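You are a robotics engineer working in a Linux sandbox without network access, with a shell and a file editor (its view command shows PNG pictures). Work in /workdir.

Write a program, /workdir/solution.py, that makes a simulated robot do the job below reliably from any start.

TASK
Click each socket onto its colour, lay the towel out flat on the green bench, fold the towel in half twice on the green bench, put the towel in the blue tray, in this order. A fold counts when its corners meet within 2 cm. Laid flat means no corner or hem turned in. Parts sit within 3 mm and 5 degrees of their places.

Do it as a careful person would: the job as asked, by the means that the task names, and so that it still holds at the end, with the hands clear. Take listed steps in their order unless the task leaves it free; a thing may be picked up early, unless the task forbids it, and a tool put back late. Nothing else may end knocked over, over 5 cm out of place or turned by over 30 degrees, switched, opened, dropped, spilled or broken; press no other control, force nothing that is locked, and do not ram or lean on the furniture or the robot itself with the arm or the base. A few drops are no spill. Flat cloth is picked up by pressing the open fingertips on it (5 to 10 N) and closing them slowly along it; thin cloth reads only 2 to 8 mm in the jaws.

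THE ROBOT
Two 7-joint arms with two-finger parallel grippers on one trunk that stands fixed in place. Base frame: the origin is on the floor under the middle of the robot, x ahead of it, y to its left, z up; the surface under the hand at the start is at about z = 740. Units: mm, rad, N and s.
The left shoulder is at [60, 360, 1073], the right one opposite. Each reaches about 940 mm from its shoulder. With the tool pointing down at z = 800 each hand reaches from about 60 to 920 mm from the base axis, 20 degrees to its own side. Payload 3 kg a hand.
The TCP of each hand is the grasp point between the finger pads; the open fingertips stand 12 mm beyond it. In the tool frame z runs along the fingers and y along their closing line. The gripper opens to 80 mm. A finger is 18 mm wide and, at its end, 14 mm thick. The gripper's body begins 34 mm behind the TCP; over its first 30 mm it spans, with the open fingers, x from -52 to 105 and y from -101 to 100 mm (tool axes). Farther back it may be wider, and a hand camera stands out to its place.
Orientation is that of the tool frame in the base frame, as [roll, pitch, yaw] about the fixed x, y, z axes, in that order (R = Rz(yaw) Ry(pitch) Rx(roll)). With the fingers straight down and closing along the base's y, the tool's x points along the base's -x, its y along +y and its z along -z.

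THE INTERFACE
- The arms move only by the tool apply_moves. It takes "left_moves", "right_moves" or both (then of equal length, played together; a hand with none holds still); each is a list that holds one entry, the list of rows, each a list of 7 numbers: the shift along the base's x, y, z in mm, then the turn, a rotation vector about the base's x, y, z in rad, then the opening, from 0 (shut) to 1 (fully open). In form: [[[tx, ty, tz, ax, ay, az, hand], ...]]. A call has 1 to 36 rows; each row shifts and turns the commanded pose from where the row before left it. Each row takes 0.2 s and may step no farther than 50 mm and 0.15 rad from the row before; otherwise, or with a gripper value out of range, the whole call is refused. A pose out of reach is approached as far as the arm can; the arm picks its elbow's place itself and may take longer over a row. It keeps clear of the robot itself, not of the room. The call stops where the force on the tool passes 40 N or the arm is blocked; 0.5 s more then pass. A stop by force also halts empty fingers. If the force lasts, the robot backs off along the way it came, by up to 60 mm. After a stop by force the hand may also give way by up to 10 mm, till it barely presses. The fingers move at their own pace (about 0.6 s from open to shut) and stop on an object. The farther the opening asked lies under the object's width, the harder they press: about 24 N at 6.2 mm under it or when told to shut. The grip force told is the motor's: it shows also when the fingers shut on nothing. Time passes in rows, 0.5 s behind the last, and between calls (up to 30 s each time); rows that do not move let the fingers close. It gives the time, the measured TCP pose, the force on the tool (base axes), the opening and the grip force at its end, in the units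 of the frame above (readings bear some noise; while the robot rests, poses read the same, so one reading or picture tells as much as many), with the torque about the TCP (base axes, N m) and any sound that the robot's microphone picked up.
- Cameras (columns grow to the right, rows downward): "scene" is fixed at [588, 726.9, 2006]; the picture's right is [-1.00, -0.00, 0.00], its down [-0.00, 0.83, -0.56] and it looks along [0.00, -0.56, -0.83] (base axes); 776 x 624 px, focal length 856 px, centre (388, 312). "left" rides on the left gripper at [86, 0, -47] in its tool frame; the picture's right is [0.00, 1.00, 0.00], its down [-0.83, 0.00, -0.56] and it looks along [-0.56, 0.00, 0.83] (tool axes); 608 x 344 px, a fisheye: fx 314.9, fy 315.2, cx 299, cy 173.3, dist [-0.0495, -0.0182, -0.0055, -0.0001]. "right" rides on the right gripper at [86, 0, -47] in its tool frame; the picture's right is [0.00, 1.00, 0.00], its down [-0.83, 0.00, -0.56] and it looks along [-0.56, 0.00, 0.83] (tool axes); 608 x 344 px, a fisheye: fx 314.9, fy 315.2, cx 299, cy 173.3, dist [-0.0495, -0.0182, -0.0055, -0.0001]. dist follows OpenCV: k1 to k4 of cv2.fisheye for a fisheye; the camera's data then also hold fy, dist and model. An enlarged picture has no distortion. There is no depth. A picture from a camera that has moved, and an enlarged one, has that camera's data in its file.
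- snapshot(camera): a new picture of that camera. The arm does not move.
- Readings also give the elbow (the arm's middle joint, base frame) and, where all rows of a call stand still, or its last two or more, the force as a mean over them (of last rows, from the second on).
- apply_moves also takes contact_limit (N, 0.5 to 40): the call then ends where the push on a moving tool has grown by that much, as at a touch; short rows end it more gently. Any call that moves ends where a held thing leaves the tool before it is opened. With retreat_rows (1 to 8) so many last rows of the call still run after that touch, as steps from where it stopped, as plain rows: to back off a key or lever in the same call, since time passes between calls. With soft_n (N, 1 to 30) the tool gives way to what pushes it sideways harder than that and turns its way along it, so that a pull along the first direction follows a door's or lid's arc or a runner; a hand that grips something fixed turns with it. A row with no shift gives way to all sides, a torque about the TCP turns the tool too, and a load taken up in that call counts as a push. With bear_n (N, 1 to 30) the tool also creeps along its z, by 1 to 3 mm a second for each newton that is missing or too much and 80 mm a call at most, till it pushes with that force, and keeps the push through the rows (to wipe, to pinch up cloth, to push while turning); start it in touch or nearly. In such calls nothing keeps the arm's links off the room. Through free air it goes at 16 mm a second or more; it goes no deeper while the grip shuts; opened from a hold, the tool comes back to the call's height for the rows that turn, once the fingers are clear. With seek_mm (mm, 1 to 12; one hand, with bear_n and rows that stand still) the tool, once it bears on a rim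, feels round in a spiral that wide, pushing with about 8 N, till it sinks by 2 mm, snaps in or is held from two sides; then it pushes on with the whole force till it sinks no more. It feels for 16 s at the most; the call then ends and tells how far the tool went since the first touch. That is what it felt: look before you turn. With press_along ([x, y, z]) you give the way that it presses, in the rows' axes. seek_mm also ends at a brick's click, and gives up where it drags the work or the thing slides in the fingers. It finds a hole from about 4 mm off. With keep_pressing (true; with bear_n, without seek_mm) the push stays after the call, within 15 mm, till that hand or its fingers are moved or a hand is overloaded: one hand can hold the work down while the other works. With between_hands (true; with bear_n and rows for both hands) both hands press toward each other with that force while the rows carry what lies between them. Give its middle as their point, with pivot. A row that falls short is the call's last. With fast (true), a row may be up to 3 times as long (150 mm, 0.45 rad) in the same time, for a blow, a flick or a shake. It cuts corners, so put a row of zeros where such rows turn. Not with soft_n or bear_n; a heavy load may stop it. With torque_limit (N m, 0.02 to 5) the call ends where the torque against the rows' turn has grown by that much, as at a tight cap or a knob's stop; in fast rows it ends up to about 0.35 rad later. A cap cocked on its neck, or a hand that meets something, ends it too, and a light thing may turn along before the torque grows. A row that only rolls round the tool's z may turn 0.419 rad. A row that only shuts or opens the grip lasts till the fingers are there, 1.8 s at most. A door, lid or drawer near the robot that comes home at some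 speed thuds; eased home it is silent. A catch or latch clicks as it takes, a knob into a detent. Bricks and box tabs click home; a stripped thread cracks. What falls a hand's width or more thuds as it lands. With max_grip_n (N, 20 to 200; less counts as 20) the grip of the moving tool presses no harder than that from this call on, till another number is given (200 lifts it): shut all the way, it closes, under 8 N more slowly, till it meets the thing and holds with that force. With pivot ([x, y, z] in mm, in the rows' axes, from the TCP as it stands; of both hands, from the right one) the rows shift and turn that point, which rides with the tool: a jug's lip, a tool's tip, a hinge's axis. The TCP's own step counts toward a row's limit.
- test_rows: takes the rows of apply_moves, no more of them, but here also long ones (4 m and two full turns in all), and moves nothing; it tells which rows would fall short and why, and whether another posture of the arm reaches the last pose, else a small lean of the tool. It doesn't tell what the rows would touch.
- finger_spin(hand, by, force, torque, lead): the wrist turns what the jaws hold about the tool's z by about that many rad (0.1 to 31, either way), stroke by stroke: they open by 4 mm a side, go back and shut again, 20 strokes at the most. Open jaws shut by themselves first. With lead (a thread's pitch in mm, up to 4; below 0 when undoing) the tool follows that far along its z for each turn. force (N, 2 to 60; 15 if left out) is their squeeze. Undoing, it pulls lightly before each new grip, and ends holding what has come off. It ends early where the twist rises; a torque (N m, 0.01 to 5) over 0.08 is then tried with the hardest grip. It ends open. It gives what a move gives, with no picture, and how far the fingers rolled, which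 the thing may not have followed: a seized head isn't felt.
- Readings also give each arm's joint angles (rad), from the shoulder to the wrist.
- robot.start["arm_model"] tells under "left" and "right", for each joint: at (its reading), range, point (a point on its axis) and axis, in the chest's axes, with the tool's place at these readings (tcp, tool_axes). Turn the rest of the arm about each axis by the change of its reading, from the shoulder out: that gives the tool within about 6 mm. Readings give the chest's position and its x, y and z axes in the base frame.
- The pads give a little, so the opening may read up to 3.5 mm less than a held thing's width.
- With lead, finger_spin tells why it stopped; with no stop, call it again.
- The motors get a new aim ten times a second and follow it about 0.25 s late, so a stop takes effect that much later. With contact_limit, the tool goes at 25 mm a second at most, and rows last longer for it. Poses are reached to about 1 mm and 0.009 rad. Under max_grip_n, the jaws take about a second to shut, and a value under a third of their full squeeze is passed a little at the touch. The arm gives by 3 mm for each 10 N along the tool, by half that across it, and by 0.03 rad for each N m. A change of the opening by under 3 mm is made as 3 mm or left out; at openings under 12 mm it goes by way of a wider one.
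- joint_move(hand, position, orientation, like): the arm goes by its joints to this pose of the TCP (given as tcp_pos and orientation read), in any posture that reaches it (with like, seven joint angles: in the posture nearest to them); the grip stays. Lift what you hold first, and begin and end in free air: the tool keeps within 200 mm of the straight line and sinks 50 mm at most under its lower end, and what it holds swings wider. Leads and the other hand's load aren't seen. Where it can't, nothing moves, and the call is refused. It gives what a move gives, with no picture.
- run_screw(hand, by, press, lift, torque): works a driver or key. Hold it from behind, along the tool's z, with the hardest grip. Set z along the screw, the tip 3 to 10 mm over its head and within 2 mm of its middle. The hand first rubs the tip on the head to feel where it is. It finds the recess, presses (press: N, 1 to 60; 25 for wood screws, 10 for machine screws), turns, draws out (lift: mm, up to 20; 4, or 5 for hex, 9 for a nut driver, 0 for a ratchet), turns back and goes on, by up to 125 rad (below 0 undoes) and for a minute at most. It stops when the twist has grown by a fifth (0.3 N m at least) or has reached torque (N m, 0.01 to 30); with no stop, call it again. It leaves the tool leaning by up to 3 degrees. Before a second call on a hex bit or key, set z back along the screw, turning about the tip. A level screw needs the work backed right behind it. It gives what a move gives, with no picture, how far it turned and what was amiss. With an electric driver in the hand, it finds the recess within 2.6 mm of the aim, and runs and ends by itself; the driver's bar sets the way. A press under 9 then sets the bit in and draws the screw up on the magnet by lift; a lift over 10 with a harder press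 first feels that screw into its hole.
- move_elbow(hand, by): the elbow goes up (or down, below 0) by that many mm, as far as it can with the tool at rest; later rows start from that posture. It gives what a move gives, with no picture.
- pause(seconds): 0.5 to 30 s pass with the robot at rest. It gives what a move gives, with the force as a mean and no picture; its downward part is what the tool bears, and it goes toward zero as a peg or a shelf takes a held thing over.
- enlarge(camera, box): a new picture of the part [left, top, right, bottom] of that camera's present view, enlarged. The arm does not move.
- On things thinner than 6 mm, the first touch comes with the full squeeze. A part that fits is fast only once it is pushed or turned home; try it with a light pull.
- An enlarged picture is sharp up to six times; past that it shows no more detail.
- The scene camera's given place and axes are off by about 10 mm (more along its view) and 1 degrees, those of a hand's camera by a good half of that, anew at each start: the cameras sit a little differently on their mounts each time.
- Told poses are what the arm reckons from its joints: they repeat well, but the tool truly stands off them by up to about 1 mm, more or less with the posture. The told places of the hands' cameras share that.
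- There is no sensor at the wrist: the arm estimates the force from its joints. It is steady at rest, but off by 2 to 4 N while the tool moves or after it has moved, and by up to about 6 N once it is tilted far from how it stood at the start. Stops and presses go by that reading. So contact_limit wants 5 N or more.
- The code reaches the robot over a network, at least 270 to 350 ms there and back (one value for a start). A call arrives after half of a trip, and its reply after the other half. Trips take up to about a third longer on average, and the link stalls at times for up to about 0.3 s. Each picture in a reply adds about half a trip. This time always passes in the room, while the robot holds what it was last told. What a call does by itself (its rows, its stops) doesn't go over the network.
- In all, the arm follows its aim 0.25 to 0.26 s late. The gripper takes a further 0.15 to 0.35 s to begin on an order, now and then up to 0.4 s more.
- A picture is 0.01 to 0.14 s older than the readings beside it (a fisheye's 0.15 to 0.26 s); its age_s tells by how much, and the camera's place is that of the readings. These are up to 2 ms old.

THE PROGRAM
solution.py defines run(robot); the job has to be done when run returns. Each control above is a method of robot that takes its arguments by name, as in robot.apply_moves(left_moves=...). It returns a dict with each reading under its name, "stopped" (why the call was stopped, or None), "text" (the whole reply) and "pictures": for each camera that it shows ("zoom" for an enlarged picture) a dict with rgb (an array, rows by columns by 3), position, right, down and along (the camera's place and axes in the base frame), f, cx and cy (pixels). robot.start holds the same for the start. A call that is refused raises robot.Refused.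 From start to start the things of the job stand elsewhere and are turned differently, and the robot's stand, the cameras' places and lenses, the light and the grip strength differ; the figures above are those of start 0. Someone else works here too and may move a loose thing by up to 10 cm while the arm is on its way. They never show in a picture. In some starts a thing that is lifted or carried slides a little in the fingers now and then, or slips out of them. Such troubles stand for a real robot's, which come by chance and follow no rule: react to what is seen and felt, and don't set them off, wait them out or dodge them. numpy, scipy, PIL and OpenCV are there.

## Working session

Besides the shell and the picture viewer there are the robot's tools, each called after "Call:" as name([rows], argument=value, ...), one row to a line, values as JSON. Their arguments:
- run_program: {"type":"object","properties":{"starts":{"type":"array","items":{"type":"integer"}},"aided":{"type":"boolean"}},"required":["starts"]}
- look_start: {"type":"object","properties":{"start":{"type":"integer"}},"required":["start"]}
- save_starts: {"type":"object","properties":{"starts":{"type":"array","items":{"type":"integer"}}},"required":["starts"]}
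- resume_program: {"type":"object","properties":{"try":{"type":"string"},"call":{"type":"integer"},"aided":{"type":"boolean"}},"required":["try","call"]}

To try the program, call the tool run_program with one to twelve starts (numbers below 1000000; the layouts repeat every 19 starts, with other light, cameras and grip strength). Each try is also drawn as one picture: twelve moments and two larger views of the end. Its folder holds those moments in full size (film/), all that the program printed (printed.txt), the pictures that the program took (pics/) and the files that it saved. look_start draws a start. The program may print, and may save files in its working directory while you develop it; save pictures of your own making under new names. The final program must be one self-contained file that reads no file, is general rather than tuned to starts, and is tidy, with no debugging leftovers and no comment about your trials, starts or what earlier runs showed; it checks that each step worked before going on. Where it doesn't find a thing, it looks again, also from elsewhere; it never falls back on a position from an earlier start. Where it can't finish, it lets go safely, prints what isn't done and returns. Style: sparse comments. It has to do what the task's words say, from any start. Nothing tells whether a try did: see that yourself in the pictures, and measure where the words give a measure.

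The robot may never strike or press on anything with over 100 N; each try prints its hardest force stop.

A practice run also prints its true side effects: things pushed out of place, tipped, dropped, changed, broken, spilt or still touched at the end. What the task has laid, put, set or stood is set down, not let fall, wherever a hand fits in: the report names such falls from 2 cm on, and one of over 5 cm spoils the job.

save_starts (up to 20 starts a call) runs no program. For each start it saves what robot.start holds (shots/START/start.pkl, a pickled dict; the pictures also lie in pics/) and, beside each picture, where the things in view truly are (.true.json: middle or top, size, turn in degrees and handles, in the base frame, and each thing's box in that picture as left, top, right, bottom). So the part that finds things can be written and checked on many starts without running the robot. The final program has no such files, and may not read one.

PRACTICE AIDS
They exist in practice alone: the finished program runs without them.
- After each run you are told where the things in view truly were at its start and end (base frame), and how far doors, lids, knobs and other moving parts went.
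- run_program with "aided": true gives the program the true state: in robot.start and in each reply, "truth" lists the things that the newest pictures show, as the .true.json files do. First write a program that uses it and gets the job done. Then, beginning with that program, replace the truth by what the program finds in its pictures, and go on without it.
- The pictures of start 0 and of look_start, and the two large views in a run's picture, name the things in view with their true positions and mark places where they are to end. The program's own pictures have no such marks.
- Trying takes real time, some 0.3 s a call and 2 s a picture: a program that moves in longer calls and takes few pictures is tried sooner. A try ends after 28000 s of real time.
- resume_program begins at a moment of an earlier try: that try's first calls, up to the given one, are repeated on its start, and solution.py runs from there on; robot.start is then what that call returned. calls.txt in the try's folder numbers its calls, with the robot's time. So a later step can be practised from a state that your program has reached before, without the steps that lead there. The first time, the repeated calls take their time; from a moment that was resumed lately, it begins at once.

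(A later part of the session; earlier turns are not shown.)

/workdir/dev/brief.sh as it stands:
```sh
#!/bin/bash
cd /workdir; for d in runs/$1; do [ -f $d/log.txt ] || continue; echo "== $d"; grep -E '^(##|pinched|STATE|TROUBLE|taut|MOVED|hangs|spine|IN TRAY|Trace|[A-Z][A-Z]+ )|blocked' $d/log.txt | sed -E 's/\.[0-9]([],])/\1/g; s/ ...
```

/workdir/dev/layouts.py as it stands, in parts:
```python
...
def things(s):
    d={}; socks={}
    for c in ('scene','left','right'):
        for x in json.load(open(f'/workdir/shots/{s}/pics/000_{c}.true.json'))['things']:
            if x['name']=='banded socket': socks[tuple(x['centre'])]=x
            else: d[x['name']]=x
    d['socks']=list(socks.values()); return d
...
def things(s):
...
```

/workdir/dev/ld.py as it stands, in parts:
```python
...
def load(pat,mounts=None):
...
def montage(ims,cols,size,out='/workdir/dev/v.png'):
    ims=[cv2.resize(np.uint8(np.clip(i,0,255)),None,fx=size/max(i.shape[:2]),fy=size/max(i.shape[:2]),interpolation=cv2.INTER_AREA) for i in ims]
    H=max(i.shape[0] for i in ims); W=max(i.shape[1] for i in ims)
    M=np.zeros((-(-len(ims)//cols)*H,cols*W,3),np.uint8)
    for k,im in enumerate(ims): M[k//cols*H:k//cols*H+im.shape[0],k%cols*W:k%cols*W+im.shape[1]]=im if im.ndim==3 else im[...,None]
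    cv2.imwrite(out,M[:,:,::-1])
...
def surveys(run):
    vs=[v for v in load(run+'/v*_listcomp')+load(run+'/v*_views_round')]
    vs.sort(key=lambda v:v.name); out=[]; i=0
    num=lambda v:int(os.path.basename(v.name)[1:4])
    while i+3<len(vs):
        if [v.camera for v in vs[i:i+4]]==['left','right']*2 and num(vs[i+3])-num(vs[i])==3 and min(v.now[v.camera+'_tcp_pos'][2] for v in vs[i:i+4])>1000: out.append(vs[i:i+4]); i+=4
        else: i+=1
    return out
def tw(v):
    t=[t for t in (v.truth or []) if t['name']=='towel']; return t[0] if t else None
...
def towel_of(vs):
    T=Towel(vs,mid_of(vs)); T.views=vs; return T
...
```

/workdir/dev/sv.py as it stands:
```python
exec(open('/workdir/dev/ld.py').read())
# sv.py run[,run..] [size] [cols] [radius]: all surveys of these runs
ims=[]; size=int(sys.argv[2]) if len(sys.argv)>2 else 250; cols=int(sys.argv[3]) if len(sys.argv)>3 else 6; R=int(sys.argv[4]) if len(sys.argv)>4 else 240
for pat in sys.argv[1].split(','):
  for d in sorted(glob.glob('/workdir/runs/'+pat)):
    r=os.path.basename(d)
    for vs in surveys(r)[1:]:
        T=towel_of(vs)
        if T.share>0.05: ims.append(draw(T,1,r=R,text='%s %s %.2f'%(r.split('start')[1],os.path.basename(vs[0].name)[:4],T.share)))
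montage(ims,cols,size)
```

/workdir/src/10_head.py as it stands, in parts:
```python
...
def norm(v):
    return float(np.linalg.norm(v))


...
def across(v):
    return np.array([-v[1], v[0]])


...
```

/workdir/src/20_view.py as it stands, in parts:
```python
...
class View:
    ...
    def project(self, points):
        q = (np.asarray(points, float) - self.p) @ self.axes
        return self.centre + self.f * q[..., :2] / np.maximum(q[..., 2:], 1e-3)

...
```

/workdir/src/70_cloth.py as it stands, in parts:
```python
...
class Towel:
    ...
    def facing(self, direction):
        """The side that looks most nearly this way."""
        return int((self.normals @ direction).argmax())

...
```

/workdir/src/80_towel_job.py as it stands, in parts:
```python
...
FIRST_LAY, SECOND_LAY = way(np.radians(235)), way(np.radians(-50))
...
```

View /workdir/dev/v.png

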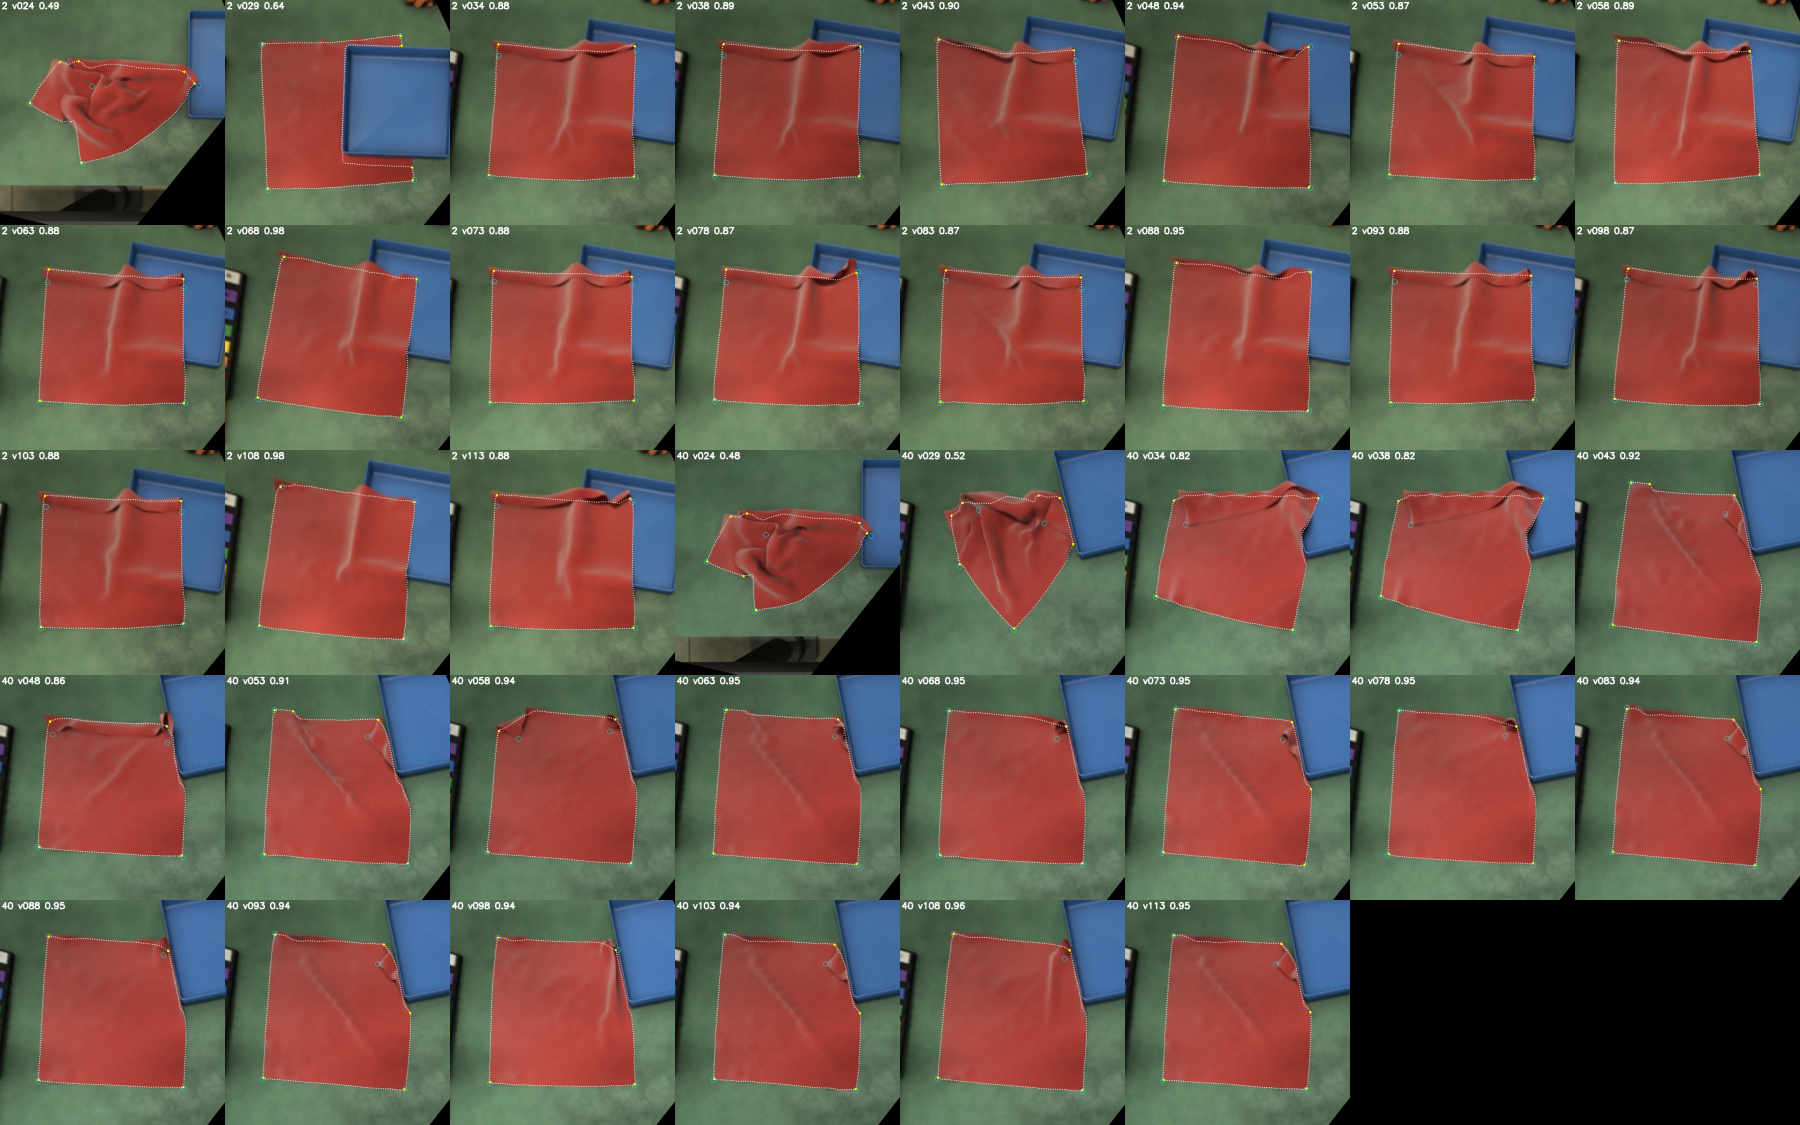

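```bash
cd /workdir && cat > dev/q.py <<'E'
exec(open('/workdir/dev/ld.py').read())
ims=[]
for r in ('044_start2','044_start40'):
    vs=load(r+'/v0[12]*')
    for v in vs:
        n=os.path.basename(v.name)
        if n[:4] in ('v021','v022','v023','v025','v027'):
            t=tw(v); c=np.array(t['own_corners'][3]); u=v.project(c).astype(int); print(n,c,u,v.img.shape)
            im=np.uint8(v.img); im=im[max(u[1]-70,0):u[1]+70,max(u[0]-70,0):u[0]+70]
            if im.size: ims.append(cv2.resize(im,(420,420),interpolation=cv2.INTER_CUBIC))
        if v.camera=='scene': ims.append(v.img)
montage(ims,6,300)
E
python3 dev/q.py; grep -A12 -m1 "^## spread" runs/044_start2/log.txt | cut -c1-150; python3 - <<'E'
import sys; sys.path.insert(0,'/workdir/dev')
import layouts,numpy as np
for s in range(19):
    d=layouts.things(s); t=d['towel']; tr=d['blue tray']
    print(s,'towel',t['centre'],[c for c in t['corners']][:4] and round(min(c[1] for c in t['corners'])),'own minY',min(c[1] for c in t['own_corners']),'tray',tr['centre'],tr['yaw'],[k for k in d if k not in('towel','blue tray','socks','towel tray','socket rail','socket board','green bench')])
E
```

```text
v021_overlook.pkl [ 405. -312.  769.] [371 327] (608, 608, 3)
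v022_overlook.pkl [ 405. -312.  769.] [334 321] (608, 608, 3)
v023_overlook.pkl [ 515. -517.  777.] [337 322] (608, 608, 3)
v025_views_round.pkl [ 515. -517.  777.] [142 134] (608, 608, 3)
v027_views_round.pkl [ 515. -517.  777.] [499 186] (608, 608, 3)
v021_overlook.pkl [ 405. -312.  769.] [373 329] (608, 608, 3)
v022_overlook.pkl [ 405. -312.  769.] [338 324] (608, 608, 3)
v023_overlook.pkl [ 516. -516.  778.] [339 325] (608, 608, 3)
v025_views_round.pkl [ 516. -516.  778.] [152 132] (608, 608, 3)
v027_views_round.pkl [ 516. -516.  778.] [507 187] (608, 608, 3)
## spread -1 (([315.9,-216.7] 0.93 2:3) ([550.1,-481.2] 0.01 3:50))
  #59 t=122 25  (l [337.9,-254.6,814.6] (0 0 -1) 42.00 0) (r [519.9,-491.1,815.2] (2 2 -1) 41.70 0)  
  #60 t=124 2  (l [338.9,-253.7,766.4] (0 -1 0) 42.00 0) (r [520.4,-493.1,765.7] (0 2 1) 41.70 0)  
  #61 t=125 3 {'contact_limit': 9} (l [338.1,-254.3,755.2] (0 0 0) 42.00 0) (r [521.1,-492.6,756.6] (-1 1 3) 41.70 0)  
  #62 t=127 10 {'bear_n': 7} (l [339.4,-256.3,754.0] (0 0 0) 16.10 0) (r [521.5,-493.0,756.6] (0 1 2) 18.00 0) stopped in row 5 (right hand): the forc
  #63 t=130 4  (l [339.5,-255.8,754.0] (-1 0 2) 2.40 34) (r [521.5,-492.9,756.8] (0 0 4) 4.30 34)   | stops so far: 1, the hardest at 40 N
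pinched (2.40 4.30)
  #64 t=134 15  (l [539.0,-100.2,1123.9] (-1 -1 -1) 2.40 34) (r [539.6,-377.0,1124.7] (-1 1 -3) 4.40 34)   | stops so far: 1, the hardest at 40 N
  #65 t=136 16 {'contact_limit': 5} (l [539.3,-87.7,1124.9] (0 -3 -1) 2.40 34) (r [540.4,-388.9,1124.7] (0 4 -3) 4.40 34) stopped in row 5 (left hand)
taut 289.20 298.91 (2.40 4.40)
  #66 t=145 36  (l [610.3,-93.0,819.6] (-1 -1 0) 2.40 34) (r [609.0,-382.7,818.9] (0 0 -1) 4.20 34)   | the right upper arm leant on something, up to 
  #67 t=147 5  (l [710.7,-93.2,766.6] (-1 -2 -1) 2.40 34) (r [712.5,-382.3,774.0] (-4 2 17) 4.10 34)   | stops so far: 1, the hardest at 40 N
  #68 v028_lay_by_two scene
0 towel [445.0, -216.0, 759.0] -355 own minY -355.0 tray [487.0, -468.0, 755.0] -84.0 []
1 towel [481.0, -207.0, 759.0] -334 own minY -338.0 tray [443.0, -479.0, 755.0] -102.0 []
2 towel [466.0, -168.0, 760.0] -312 own minY -312.0 tray [447.0, -415.0, 755.0] -91.0 []
3 towel [434.0, -137.0, 765.0] -241 own minY -241.0 tray [505.0, -515.0, 755.0] -94.0 []
4 towel [607.0, -27.0, 760.0] -166 own minY -166.0 tray [612.0, -366.0, 755.0] -97.0 []
5 towel [517.0, -169.0, 763.0] -293 own minY -293.0 tray [606.0, -496.0, 744.0] -111.0 []
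6 towel [516.0, -120.0, 760.0] -253 own minY -253.0 tray [485.0, -439.0, 744.0] -94.0 []
7 towel [534.0, -50.0, 761.0] -161 own minY -161.0 tray [578.0, -475.0, 755.0] -117.0 []
8 towel [508.0, -52.0, 761.0] -160 own minY -160.0 tray [496.0, -450.0, 755.0] -96.0 []
9 towel [526.0, -78.0, 761.0] -202 own minY -202.0 tray [498.0, -428.0, 755.0] -95.0 []
10 towel [466.0, -118.0, 761.0] -253 own minY -253.0 tray [431.0, -357.0, 755.0] -87.0 []
11 towel [523.0, -182.0, 760.0] -320 own minY -320.0 tray [461.0, -510.0, 755.0] -89.0 []
12 towel [560.0, 15.0, 761.0] -111 own minY -111.0 tray [566.0, -374.0, 755.0] -56.0 []
13 towel [610.0, -14.0, 761.0] -132 own minY -132.0 tray [568.0, -329.0, 755.0] -104.0 []
14 towel [420.0, -139.0, 760.0] -301 own minY -301.0 tray [475.0, -482.0, 744.0] -86.0 []
15 towel [521.0, -100.0, 762.0] -249 own minY -249.0 tray [551.0, -476.0, 755.0] -97.0 []
16 towel [513.0, -98.0, 762.0] -249 own minY -249.0 tray [472.0, -396.0, 744.0] -115.0 []
17 towel [555.0, -10.0, 761.0] -153 own minY -153.0 tray [560.0, -373.0, 755.0] -80.0 []
18 towel [517.0, -145.0, 762.0] -274 own minY -274.0 tray [496.0, -483.0, 755.0] -63.0 []
```

View /workdir/dev/v.png

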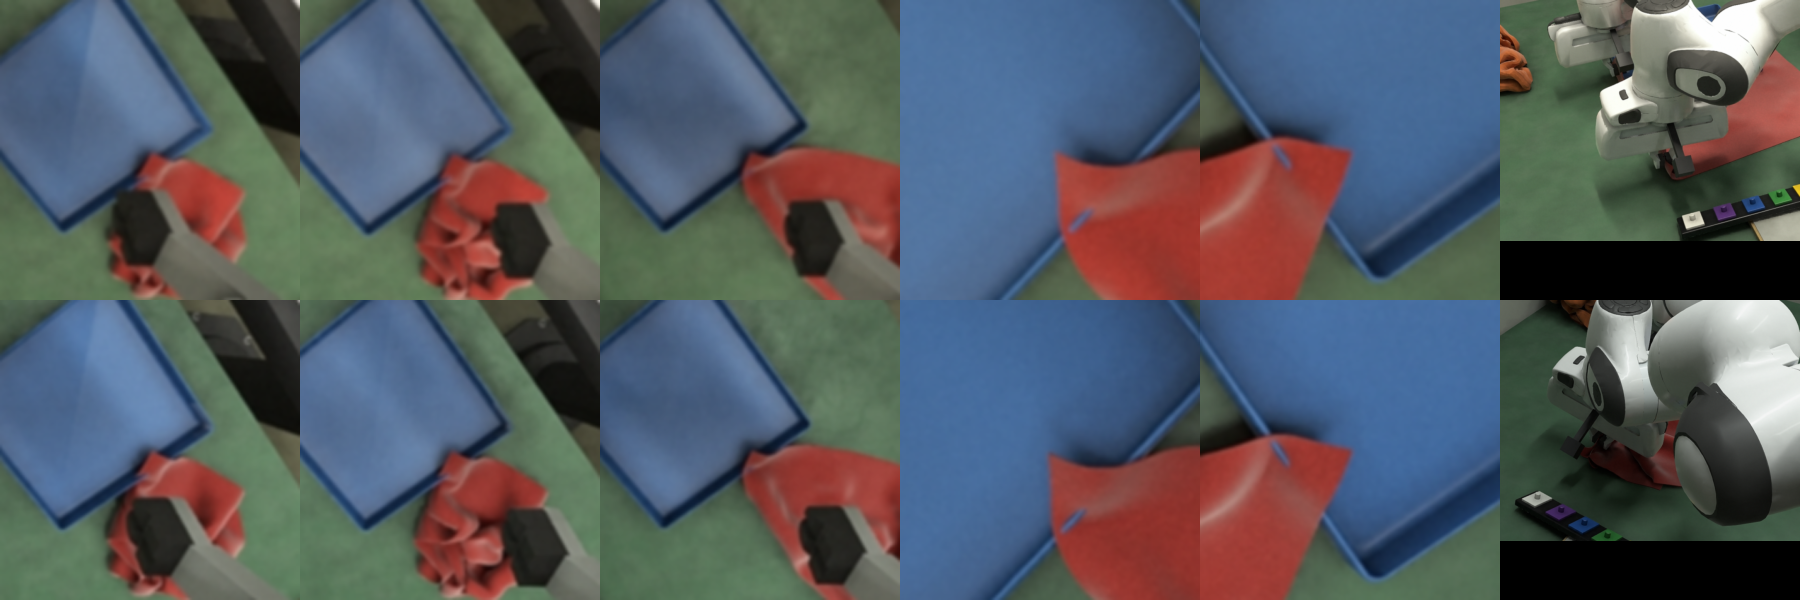

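```bash
cd /workdir && for s in 21 78 97 116 135 154 173 192 211; do echo "== $s $(grep VARIANT runs/044_start$s/log.txt)"; grep -E '^(## fold|STATE|TROUBLE|pinched|hangs)' runs/044_start$s/log.txt | sed -E 's/\.[0-9]([],])/\1/g; s/, /,/g; s/(d \[[^]]*\]).*/\1/' | awk '/^## fold 1/{print prev; on=1} on{print} {prev=$0}' | grep -v '^## ' | sed 's/open [0-9.]* //' | cut -c1-100 | tail -n +1; done; python3 dev/sv.py '044_start21,044_start78,044_start116' 180 10 240
```

```text
== 21 VARIANT 1 {'L': 1, 'P': 1, 'D': 70}
== 78 VARIANT 4 {'L': 4, 'P': 2, 'D': 70}
STATE 1.00 z [1,15,1,15] d [371,356,361,372,522,509]
pinched (3.10 3.10)
hangs (2.80 3.10) v102_fold z [17,23,24,32] d [34,361,17,370,375,357]
STATE 0.50 z [1,19,2,1] d [20,359,5,370,368,361]
pinched scoop (5.00)
pinched (2.80)
pinched (5.00 2.80)
hangs (1.70 2.80) v107_fold_again z [1,57,8,1] d [104,93,141,119,26,210]
STATE 0.30 z [12,17,1,1] d [59,34,135,103,34,160]
== 97 VARIANT 5 {'L': 5, 'P': 0, 'D': 70}
STATE 1.00 z [1,2,1,28] d [372,376,358,360,528,507]
pinched (2.60 2.60)
hangs (2.60 2.60) v042_fold z [20,19,18,25] d [371,6,368,29,377,362]
STATE 0.51 z [1,1,2,20] d [372,8,365,20,373,365]
pinched (4.00 3.60)
hangs (2.30 3.60) v047_fold_again z [1,1,15,21] d [85,117,42,53,82,116]
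STATE 0.29 z [1,23,1,4] d [48,107,35,89,71,130]
== 116 VARIANT 6 {'L': 0, 'P': 2, 'D': 70}
STATE 1.01 z [1,1,1,2] d [373,369,370,376,525,527]
pinched (2.50 3.00)
hangs (2.50 3.00) v080_fold z [18,21,22,21] d [374,15,368,15,371,371]
STATE 0.50 z [1,1,2,6] d [371,3,366,6,369,368]
pinched scoop (6.20)
pinched (4.20)
pinched (6.20 4.20)
hangs (2.50 4.20) v085_fold_again z [1,1,33,34] d [66,99,95,87,84,146]
STATE 0.29 z [1,1,1,1] d [85,120,55,66,118,103]
== 135 VARIANT 7 {'L': 1, 'P': 3, 'D': 70}
STATE 1.03 z [1,2,3,1] d [371,376,374,372,524,531]
pinched (3.40 3.80)
hangs (3.10 2.50) v059_fold z [25,17,18,27] d [375,9,368,5,372,371]
STATE 0.52 z [13,3,1,12] d [369,8,368,4,366,371]
pinched (6.10 4.20)
pinched (6.10 4.20)
hangs (4.60 4.20) v065_fold_again z [26,23,18,22] d [53,25,21,9,30,45]
STATE 0.26 z [1,4,1,1] d [21,8,26,25,23,31]
== 154 VARIANT 8 {'L': 2, 'P': 0, 'D': 70}
STATE 1.01 z [1,1,1,1] d [375,367,374,370,523,528]
pinched (2.60 2.60)
hangs (2.40 2.40) v054_fold z [18,21,18,18] d [20,370,10,371,368,373]
STATE 0.51 z [1,3,3,3] d [4,368,6,369,365,372]
pinched (2.80 5.20)
hangs (2.80 5.00) v059_fold_again z [9,15,17,4] d [54,43,99,75,56,123]
STATE 0.29 z [31,1,2,1] d [69,32,113,76,92,106]
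== 173 VARIANT 9 {'L': 3, 'P': 1, 'D': 70}
STATE 1.01 z [1,1,6,3] d [369,365,373,369,525,519]
pinched (2.90 2.90)
hangs (2.90 2.90) v065_fold z [23,24,20,21] d [17,374,21,364,370,369]
STATE 0.50 z [1,1,9,1] d [10,371,10,368,372,367]
pinched (4.20 4.00)
pinched (4.20 4.00)
hangs (4.00 4.00) v070_fold_again z [15,27,19,15] d [19,33,21,1,23,20]
STATE 0.26 z [1,1,10,2] d [23,24,10,3,13,24]
== 192 VARIANT 10 {'L': 4, 'P': 3, 'D': 70}
STATE 1.00 z [1,10,1,3] d [374,359,370,375,518,526]
pinched (2.60 3.80)
hangs (2.40 2.40) v042_fold z [18,22,19,18] d [34,366,13,372,369,370]
STATE 0.51 z [1,11,2,1] d [10,368,5,372,368,372]
pinched (6.00 6.20)
pinched (6.00 6.20)
hangs (6.00 6.20) v048_fold_again z [18,30,23,18] d [40,57,11,7,18,48]
STATE 0.25 z [2,16,1,1] d [15,18,13,3,16,15]
== 211 VARIANT 11 {'L': 5, 'P': 1, 'D': 70}
STATE 0.99 z [1,1,1,1] d [371,372,370,360,526,516]
pinched (2.60 2.60)
hangs (2.60 2.60) v058_fold z [19,19,19,21] d [10,372,6,369,371,370]
STATE 0.50 z [2,1,1,1] d [4,373,6,365,370,368]
pinched (2.60 4.60)
pinched (2.60 4.60)
hangs (2.40 4.60) v063_fold_again z [21,1,1,20] d [76,49,53,26,62,84]
STATE 0.30 z [1,16,1,5] d [89,36,88,37,57,121]
```

View /workdir/dev/v.png

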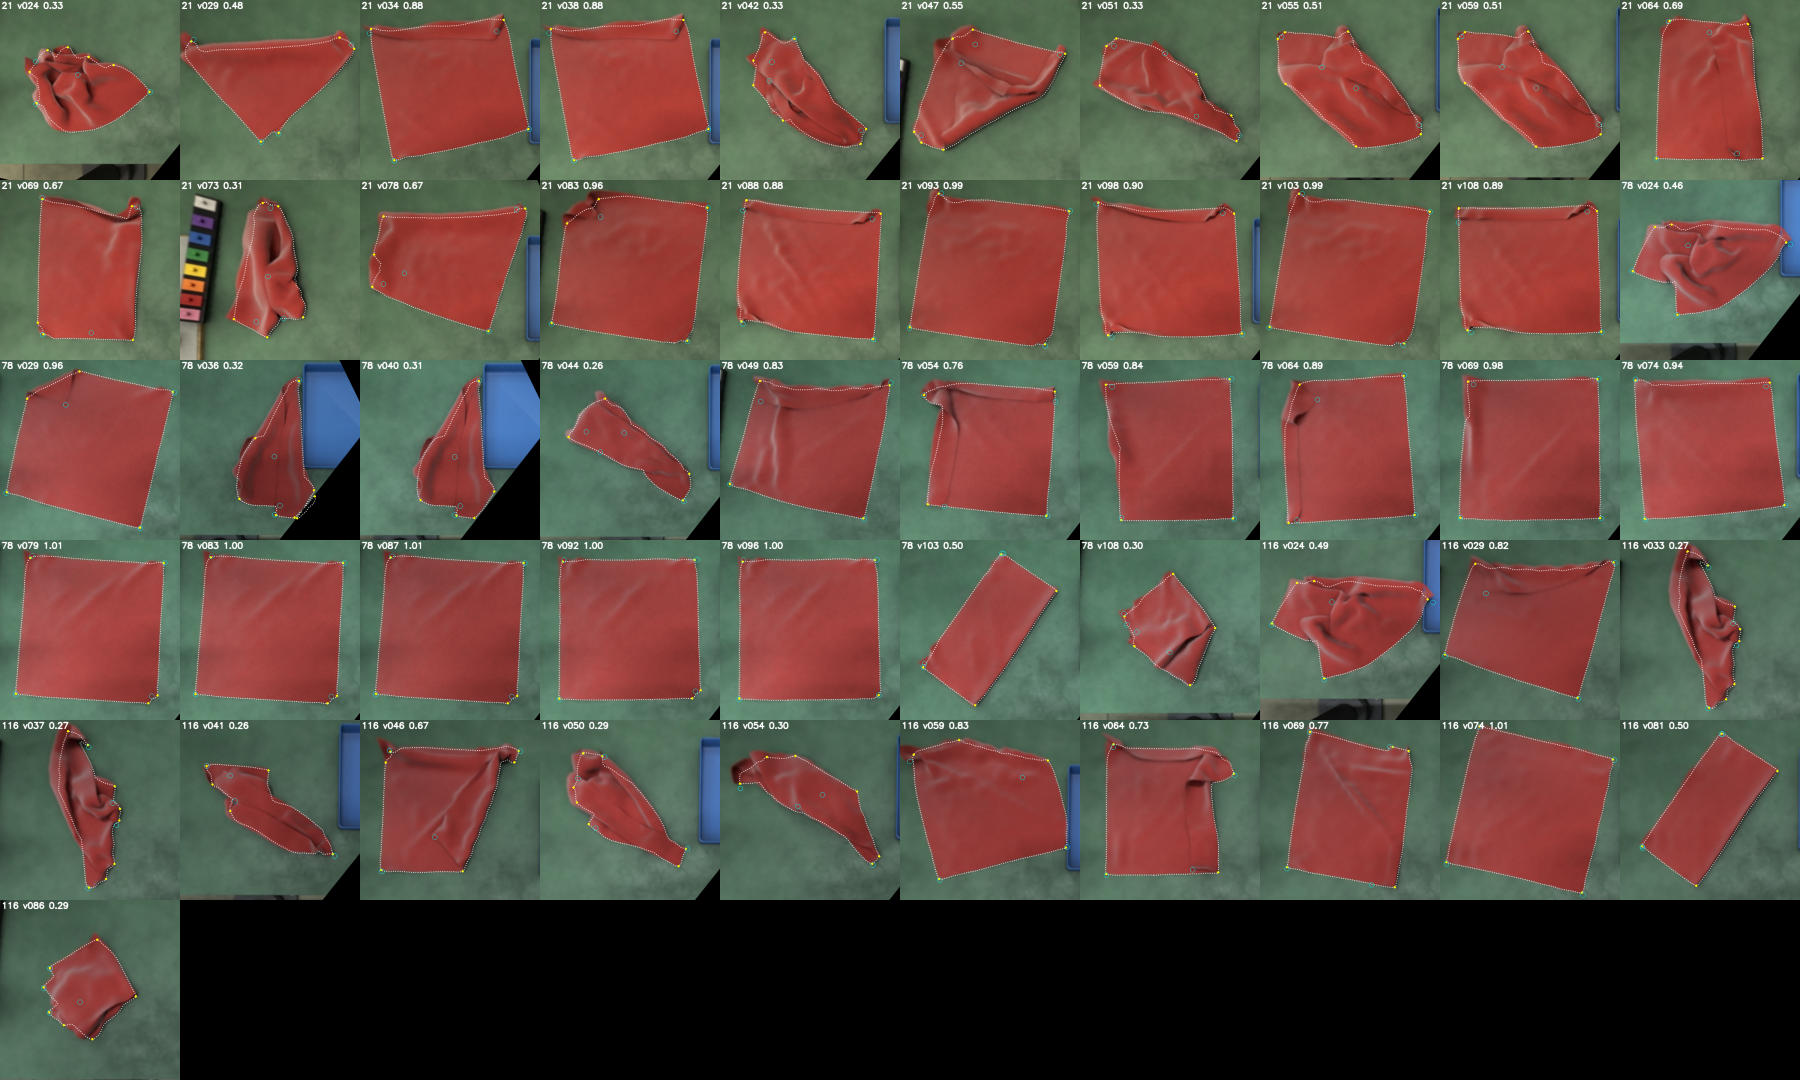

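```bash
cd /workdir && cat > dev/corn.py <<'E'
exec(open('/workdir/dev/ld.py').read())
import re
# corner offsets of folds, by layer from the bottom up: (inward along lay, inward across, z)
for pat in sys.argv[1].split(','):
  for d in sorted(glob.glob('/workdir/runs/'+pat)):
    r=os.path.basename(d); S=surveys(r)[1:]; Ts=[(towel_of(vs),vs) for vs in S if tw(vs[-1])]
    for (F,fv),(A,av),(B,bv) in zip(Ts,Ts[1:],Ts[2:]):
        if not(F.share>0.95 and 0.47<A.share<0.54 and B.share<0.275): continue
        C0,C1,C2=(np.array(tw(v[-1])['own_corners']) for v in (fv,av,bv))
        if np.linalg.norm(C2[:,None]-C2,axis=2).max()>45: continue
        far=C0[:,0]>C0[:,0].mean(); l1=A.normals[A.facing(FIRST_LAY)]; e=across(l1); ahead=C1[:,:2]@e>C1[:,:2].mean(0)@e
        order=[int(np.flatnonzero((far==f)&(ahead==a))[0]) for f,a in ((1,1),(0,1),(0,0),(1,0))]
        k=B.facing(SECOND_LAY); l2=B.normals[k]; ref=B.corners[(k+2)%4]; ax=np.c_[l2,-across(l2)]
        hang=[v for v in load(r+'/v*fold*') if v.camera=='scene' and av[-1].name<v.name<bv[0].name]
        f=lambda C,ref:' '.join('(%d %d %d)'%(*((C[i,:2]-ref)@ax),C[i,2]-740) for i in order)
        s1=' '.join('(%d %d %d)'%((C1[i,:2]-C1[j,:2])@l1,(C1[i,:2]-C1[j,:2])@e*(-1 if ahead[i] else 1),C1[i,2]-C1[j,2]) for i,j in ((order[0],order[1]),(order[3],order[2])))
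        print(r[:3],r[9:],'flat z',(C0[order,2]-740).astype(int),'strip top-bottom',s1)
        if hang: H=np.array(tw(hang[0])['own_corners']); print('     hang',f(H,H[:,:2].mean(0)))
        print('     laid',f(C2,ref),'max',int(np.linalg.norm(C2[:,None]-C2,axis=2).max()))
E
python3 dev/corn.py '042_*,044_start1*'
```

```text
042 14 flat z [ 1  1  1 20] strip top-bottom (-1 1 1) (1 4 15)
     hang (23 0 22) (15 2 14) (-11 0 15) (-27 -1 27)
     laid (24 2 1) (6 12 1) (0 7 6) (9 4 23) max 26
042 18 flat z [8 1 1 1] strip top-bottom (-5 -3 5) (-3 2 1)
     hang (23 -1 24) (3 2 19) (-9 0 19) (-17 -1 24)
     laid (15 0 1) (4 9 3) (0 3 4) (2 0 6) max 15
042 2 flat z [ 1  1  1 13] strip top-bottom (-4 4 1) (0 -3 13)
     hang (13 -2 22) (11 0 15) (-4 0 18) (-20 2 20)
     laid (19 2 1) (4 7 1) (5 5 3) (0 7 17) max 25
042 3 flat z [4 1 9 4] strip top-bottom (-4 2 2) (-4 0 8)
     hang (13 0 24) (12 0 22) (-1 -1 21) (-23 0 26)
     laid (25 0 1) (3 6 1) (4 3 2) (1 3 8) max 25
042 7 flat z [ 9  6 18  1] strip top-bottom (-3 5 8) (-20 -13 1)
     hang (16 -3 24) (1 -2 16) (1 9 30) (-19 -4 23)
     laid (20 -1 1) (4 5 1) (17 22 4) (2 3 4) max 23
042 8 flat z [11  1  1  3] strip top-bottom (-5 7 9) (0 0 1)
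     hang (22 -3 33) (10 1 20) (-12 0 17) (-19 1 21)
     laid (26 0 9) (6 8 2) (0 5 8) (2 4 10) max 26
044 135 flat z [1 1 3 2] strip top-bottom (-3 2 1) (-7 -2 2)
     hang (22 2 26) (14 4 22) (-6 0 18) (-30 -6 23)
     laid (24 1 1) (21 26 1) (2 8 1) (3 0 4) max 31
044 173 flat z [1 1 3 6] strip top-bottom (-10 0 0) (-6 -3 8)
     hang (13 -7 27) (3 4 15) (2 4 15) (-18 0 19)
     laid (23 1 1) (5 15 1) (2 13 2) (1 6 10) max 24
044 192 flat z [ 1  3  1 10] strip top-bottom (-3 3 1) (-2 0 10)
     hang (20 -3 23) (10 -1 18) (3 0 18) (-35 4 30)
     laid (15 1 1) (3 7 1) (1 7 2) (5 5 16) max 18
```

```bash
cd /workdir; wc -l src/*.py; cat dev/build.sh; cat src/10_head.py src/20_view.py
```

```text
   85 src/10_head.py
  168 src/20_view.py
  157 src/30_rail.py
  138 src/40_sockets.py
  206 src/50_arms.py
  415 src/60_socket_job.py
  125 src/70_cloth.py
   82 src/75_tray.py
  491 src/80_towel_job.py
 1867 total
#!/bin/bash
# build.sh [experiment.py] -> development build with hooks;  build.sh final -> clean file
cd /workdir
if [ "$1" = final ]; then cat src/[0-9]*.py | grep -v '^ *note(' > solution.py; else cat src/[0-9]*.py $1 dev/hooks.py > solution.py; fi
python3 -c "import ast;ast.parse(open('solution.py').read())" && wc -l solution.py
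"""Clicks the sockets onto their rail, then spreads the towel, folds it twice and lays it in the tray.

Units are mm, rad and N in the robot's base frame.
"""
from itertools import islice, permutations, product

import cv2
import numpy as np
from scipy.ndimage import gaussian_filter1d, minimum_filter1d
from scipy.optimize import least_squares
from scipy.spatial.transform import Rotation

HANDS = ("left", "right")
SIDE = {"left": 1, "right": -1}
BENCH = 740.0
UP = np.array([0.0, 0.0, 1.0])
DOWN = np.diag([-1.0, 1.0, -1.0])
SQUARE = np.array([[1.0, 1], [-1, 1], [-1, -1], [1, -1]])


class Trouble(Exception):
    """A step did not work out; it may be tried again."""


def rot(vector):
    return Rotation.from_rotvec(vector).as_matrix()


def rotvec(matrix):
    return Rotation.from_matrix(matrix).as_rotvec()


def tool(yaw=0.0, pitch=0.0):
    """Fingers down, turned by yaw; a positive pitch lifts the camera."""
    return rot([0, 0, yaw]) @ rot([0, pitch, 0]) @ DOWN


def norm(v):
    return float(np.linalg.norm(v))


def unit(v):
    v = np.asarray(v, float)
    return v / (np.linalg.norm(v, axis=-1, keepdims=True) + 1e-12)


def at(xy, z):
    return np.array([xy[0], xy[1], z], float)


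def heading(v):
    return float(np.arctan2(v[1], v[0]))


def way(angle):
    return np.array([np.cos(angle), np.sin(angle)])


def across(v):
    return np.array([-v[1], v[0]])


def wrap(angle):
    return (angle + np.pi) % (2 * np.pi) - np.pi


def frame_along(z, x=(1.0, 0.0, 0.0)):
    """A frame with the given z axis whose x axis is as near to x as can be."""
    z = unit(z)
    y = np.cross(z, x)
    if norm(y) < 1e-6:
        y = np.cross(z, [0, 1.0, 0])
    y = unit(y)
    return np.column_stack([np.cross(y, z), y, z])


def turn_between(a, b):
    """The least turn, as a rotation vector, that takes direction a to direction b."""
    return unit(np.cross(a, b)) * np.arccos(np.clip(a @ b, -1, 1))


def box_corners(low, high):
    return np.array([[x, y, z] for x in (low[0], high[0]) for y in (low[1], high[1]) for z in (low[2], high[2])], float)


# ---------------------------------------------------------------- pictures

COLOURS = ("pink", "red", "orange", "yellow", "green", "blue", "purple", "white")
HUES = ((347, 16, 0.18, 0.72), (3, 12, 0.55, 9), (24, 12, 0.58, 9), (48, 14, 0.55, 9),
        (122, 30, 0.42, 9), (218, 24, 0.35, 9), (272, 32, 0.2, 9))


def ramp(x, low, high):
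    return np.clip((x - low) / (high - low), 0, 1)


def hue_sat_val(rgb):
    hsv = cv2.cvtColor(np.asarray(rgb, np.float32).reshape(-1, 1, 3) / 255, cv2.COLOR_RGB2HSV)
    return np.moveaxis(hsv.reshape(np.shape(rgb)), -1, 0)


def likeness(rgb, colour):
    """How well pixels match one of COLOURS, from 0 to 1."""
    hue, sat, val = hue_sat_val(rgb)
    if COLOURS[colour] == "white":
        return ramp(sat, 0.3, 0.2) * ramp(val, 0.15, 0.3)
    middle, spread, palest, deepest = HUES[colour]
    off = np.abs((hue - middle + 180) % 360 - 180)
    return (ramp(off, spread, spread / 2) * ramp(sat, palest - 0.06, palest + 0.06)
            * ramp(sat, deepest + 0.06, deepest - 0.06) * ramp(val, 0.05, 0.1))


def blur(image, sigma):
    return cv2.GaussianBlur(np.asarray(image, np.float32), (0, 0), sigma)


def disc(radius):
    return cv2.getStructuringElement(cv2.MORPH_ELLIPSE, (2 * int(radius) + 1,) * 2)


def lattice(reach, step):
    line = np.arange(-reach, reach + step / 2, step)
    return np.stack(np.meshgrid(line, line, [0.0]), -1).reshape(-1, 3)


def camera_pose(picture):
    return np.array(picture["position"], float), np.column_stack([picture["right"], picture["down"], picture["along"]])


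class View:
    """A picture without distortion; mount is the camera's error as a shift and a turn in its own axes."""

    def __init__(self, picture, camera, mount):
        self.camera = camera
        self.img = blur(picture["rgb"], 0.8)
        self.told = camera_pose(picture)
        self.f = picture["f"]
        self.centre = np.array([picture["cx"], picture["cy"]]) - 0.5
        self.free = np.ones(self.img.shape[:2], np.float32)
        self.fields = {}
        self.set_mount(mount)

    def set_mount(self, mount):
        p, axes = self.told
        self.p, self.axes = p + axes @ mount[:3], axes @ rot(mount[3:])

    def project(self, points):
        q = (np.asarray(points, float) - self.p) @ self.axes
        return self.centre + self.f * q[..., :2] / np.maximum(q[..., 2:], 1e-3)

    def scale(self, point):
        """Pixels per mm at a point."""
        return self.f / max((point - self.p) @ self.axes[:, 2], 20.0)

    def hide(self, points):
        """Leaves out the part of the picture that a convex thing covers."""
        uv = np.clip(self.project(points), -9999, 9999).astype(np.int32)
        cv2.fillConvexPoly(self.free, cv2.convexHull(uv), 0)

    def sample(self, uv, image=None):
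        image = self.img if image is None else image
        flat = np.clip(uv.reshape(-1, 2), -9, 9999).astype(np.float32)
        grid = np.resize(flat, (-(-len(flat) // 1024), 1024, 2))
        out = cv2.remap(image, grid, None, cv2.INTER_LINEAR)
        return out.reshape((-1,) + image.shape[2:])[:len(flat)].reshape(uv.shape[:-1] + image.shape[2:])

    def sees(self, points):
        return self.sample(self.project(points), self.free)

    def flatten(self, grid, z):
        """The picture laid onto a level plane, and where that plane is in view."""
        uv = self.project(grid.points(z))
        return self.sample(uv), self.sample(uv, self.free)

    def edge_field(self, sigma):
        """The way of the edges at each pixel (as a doubled angle), whatever their contrast."""
        sigma = max(round(2 * sigma) / 2, 0.5)
        if sigma not in self.fields:
            self.fields[sigma] = blur(edge_ways(blur(self.img, 0.3 + sigma / 3)), sigma) * self.free[..., None]
        return self.fields[sigma]


def edge_ways(image):
    gx, gy = (cv2.Sobel(image, cv2.CV_32F, *d, scale=0.125) for d in ((1, 0), (0, 1)))
    xx, yy, xy = (gx * gx).sum(2), (gy * gy).sum(2), (gx * gy).sum(2)
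    return np.dstack([xx - yy, 2 * xy]) / (xx + yy + 12)[..., None]


class Grid:
    """A map of a rectangle of the bench: rows run along x, columns along y."""

    def __init__(self, low, high, cell):
        self.low, self.cell = np.array(low[:2], float), cell
        self.xy = np.stack(np.meshgrid(*(np.arange(a, b, cell) for a, b in zip(low[:2], high[:2])), indexing="ij"), -1)
        self.shape = self.xy.shape[:2]

    def points(self, z):
        return np.dstack([self.xy, np.full(self.shape, z)])

    def pixel(self, xy):
        return ((np.asarray(xy)[..., :2] - self.low) / self.cell)[..., ::-1]

    def place(self, pixel):
        return self.low + np.asarray(pixel, float)[..., ::-1] * self.cell

    def paint(self, outline):
        mask = np.zeros(self.shape, np.uint8)
        cv2.fillPoly(mask, [np.round(self.pixel(outline)).astype(np.int32)], 1)
        return mask > 0

    def peaks(self, score, count, apart):
        score, found = score.copy(), []
        while len(found) < count and score.max() > 0:
            found.append(self.xy[np.unravel_index(score.argmax(), self.shape)])
            score[np.linalg.norm(self.xy - found[-1], axis=2) < apart] = 0
        return found

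    def find_rectangle(self, evidence, half, headings):
        """The middle and heading of the rectangle with the most evidence in it and the least round it."""
        reach = int(np.hypot(*half) / self.cell + 8)
        around = Grid([-reach * self.cell] * 2, [(reach + 0.5) * self.cell] * 2, self.cell)
        best = (-np.inf, None, 0.0)
        for angle in headings:
            out = (np.abs(around.xy @ np.column_stack([way(angle), across(way(angle))])) - half).max(2)
            kernel = np.clip(-out / self.cell, -1, 1) * (out < 15) * np.where(out > -15, 1, 0.2)
            score = cv2.filter2D(np.float32(evidence), -1, np.float32(kernel / np.abs(kernel).sum()), borderType=0)
            if score.max() > best[0]:
                best = (score.max(), self.xy[np.unravel_index(score.argmax(), self.shape)], angle)
        return Rectangle(best[1], best[2], half), best[0]


class Rectangle:
    def __init__(self, middle, angle, half):
        self.middle, self.angle, self.half = np.array(middle, float), angle, np.array(half, float)
        self.axes = np.column_stack([way(angle), across(way(angle))])

    def outline(self, margin=0.0):
        return self.middle + SQUARE * (self.half + margin) @ self.axes.T

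    def rim(self, z):
        corners = self.outline()
        return np.array([at(xy, z) for xy in np.linspace(corners, np.roll(corners, 1, 0), 50).reshape(-1, 2)])

    def outside(self, xy):
        """How far points lie outside; negative within."""
        return (np.abs((np.asarray(xy)[..., :2] - self.middle) @ self.axes) - self.half).max(-1)


def bench_likeness(rgb):
    hue, sat, val = hue_sat_val(rgb)
    return ramp(np.abs(hue - 128), 55, 42) * ramp(sat, 0.12, 0.2) * ramp(val, 0.04, 0.08)
```

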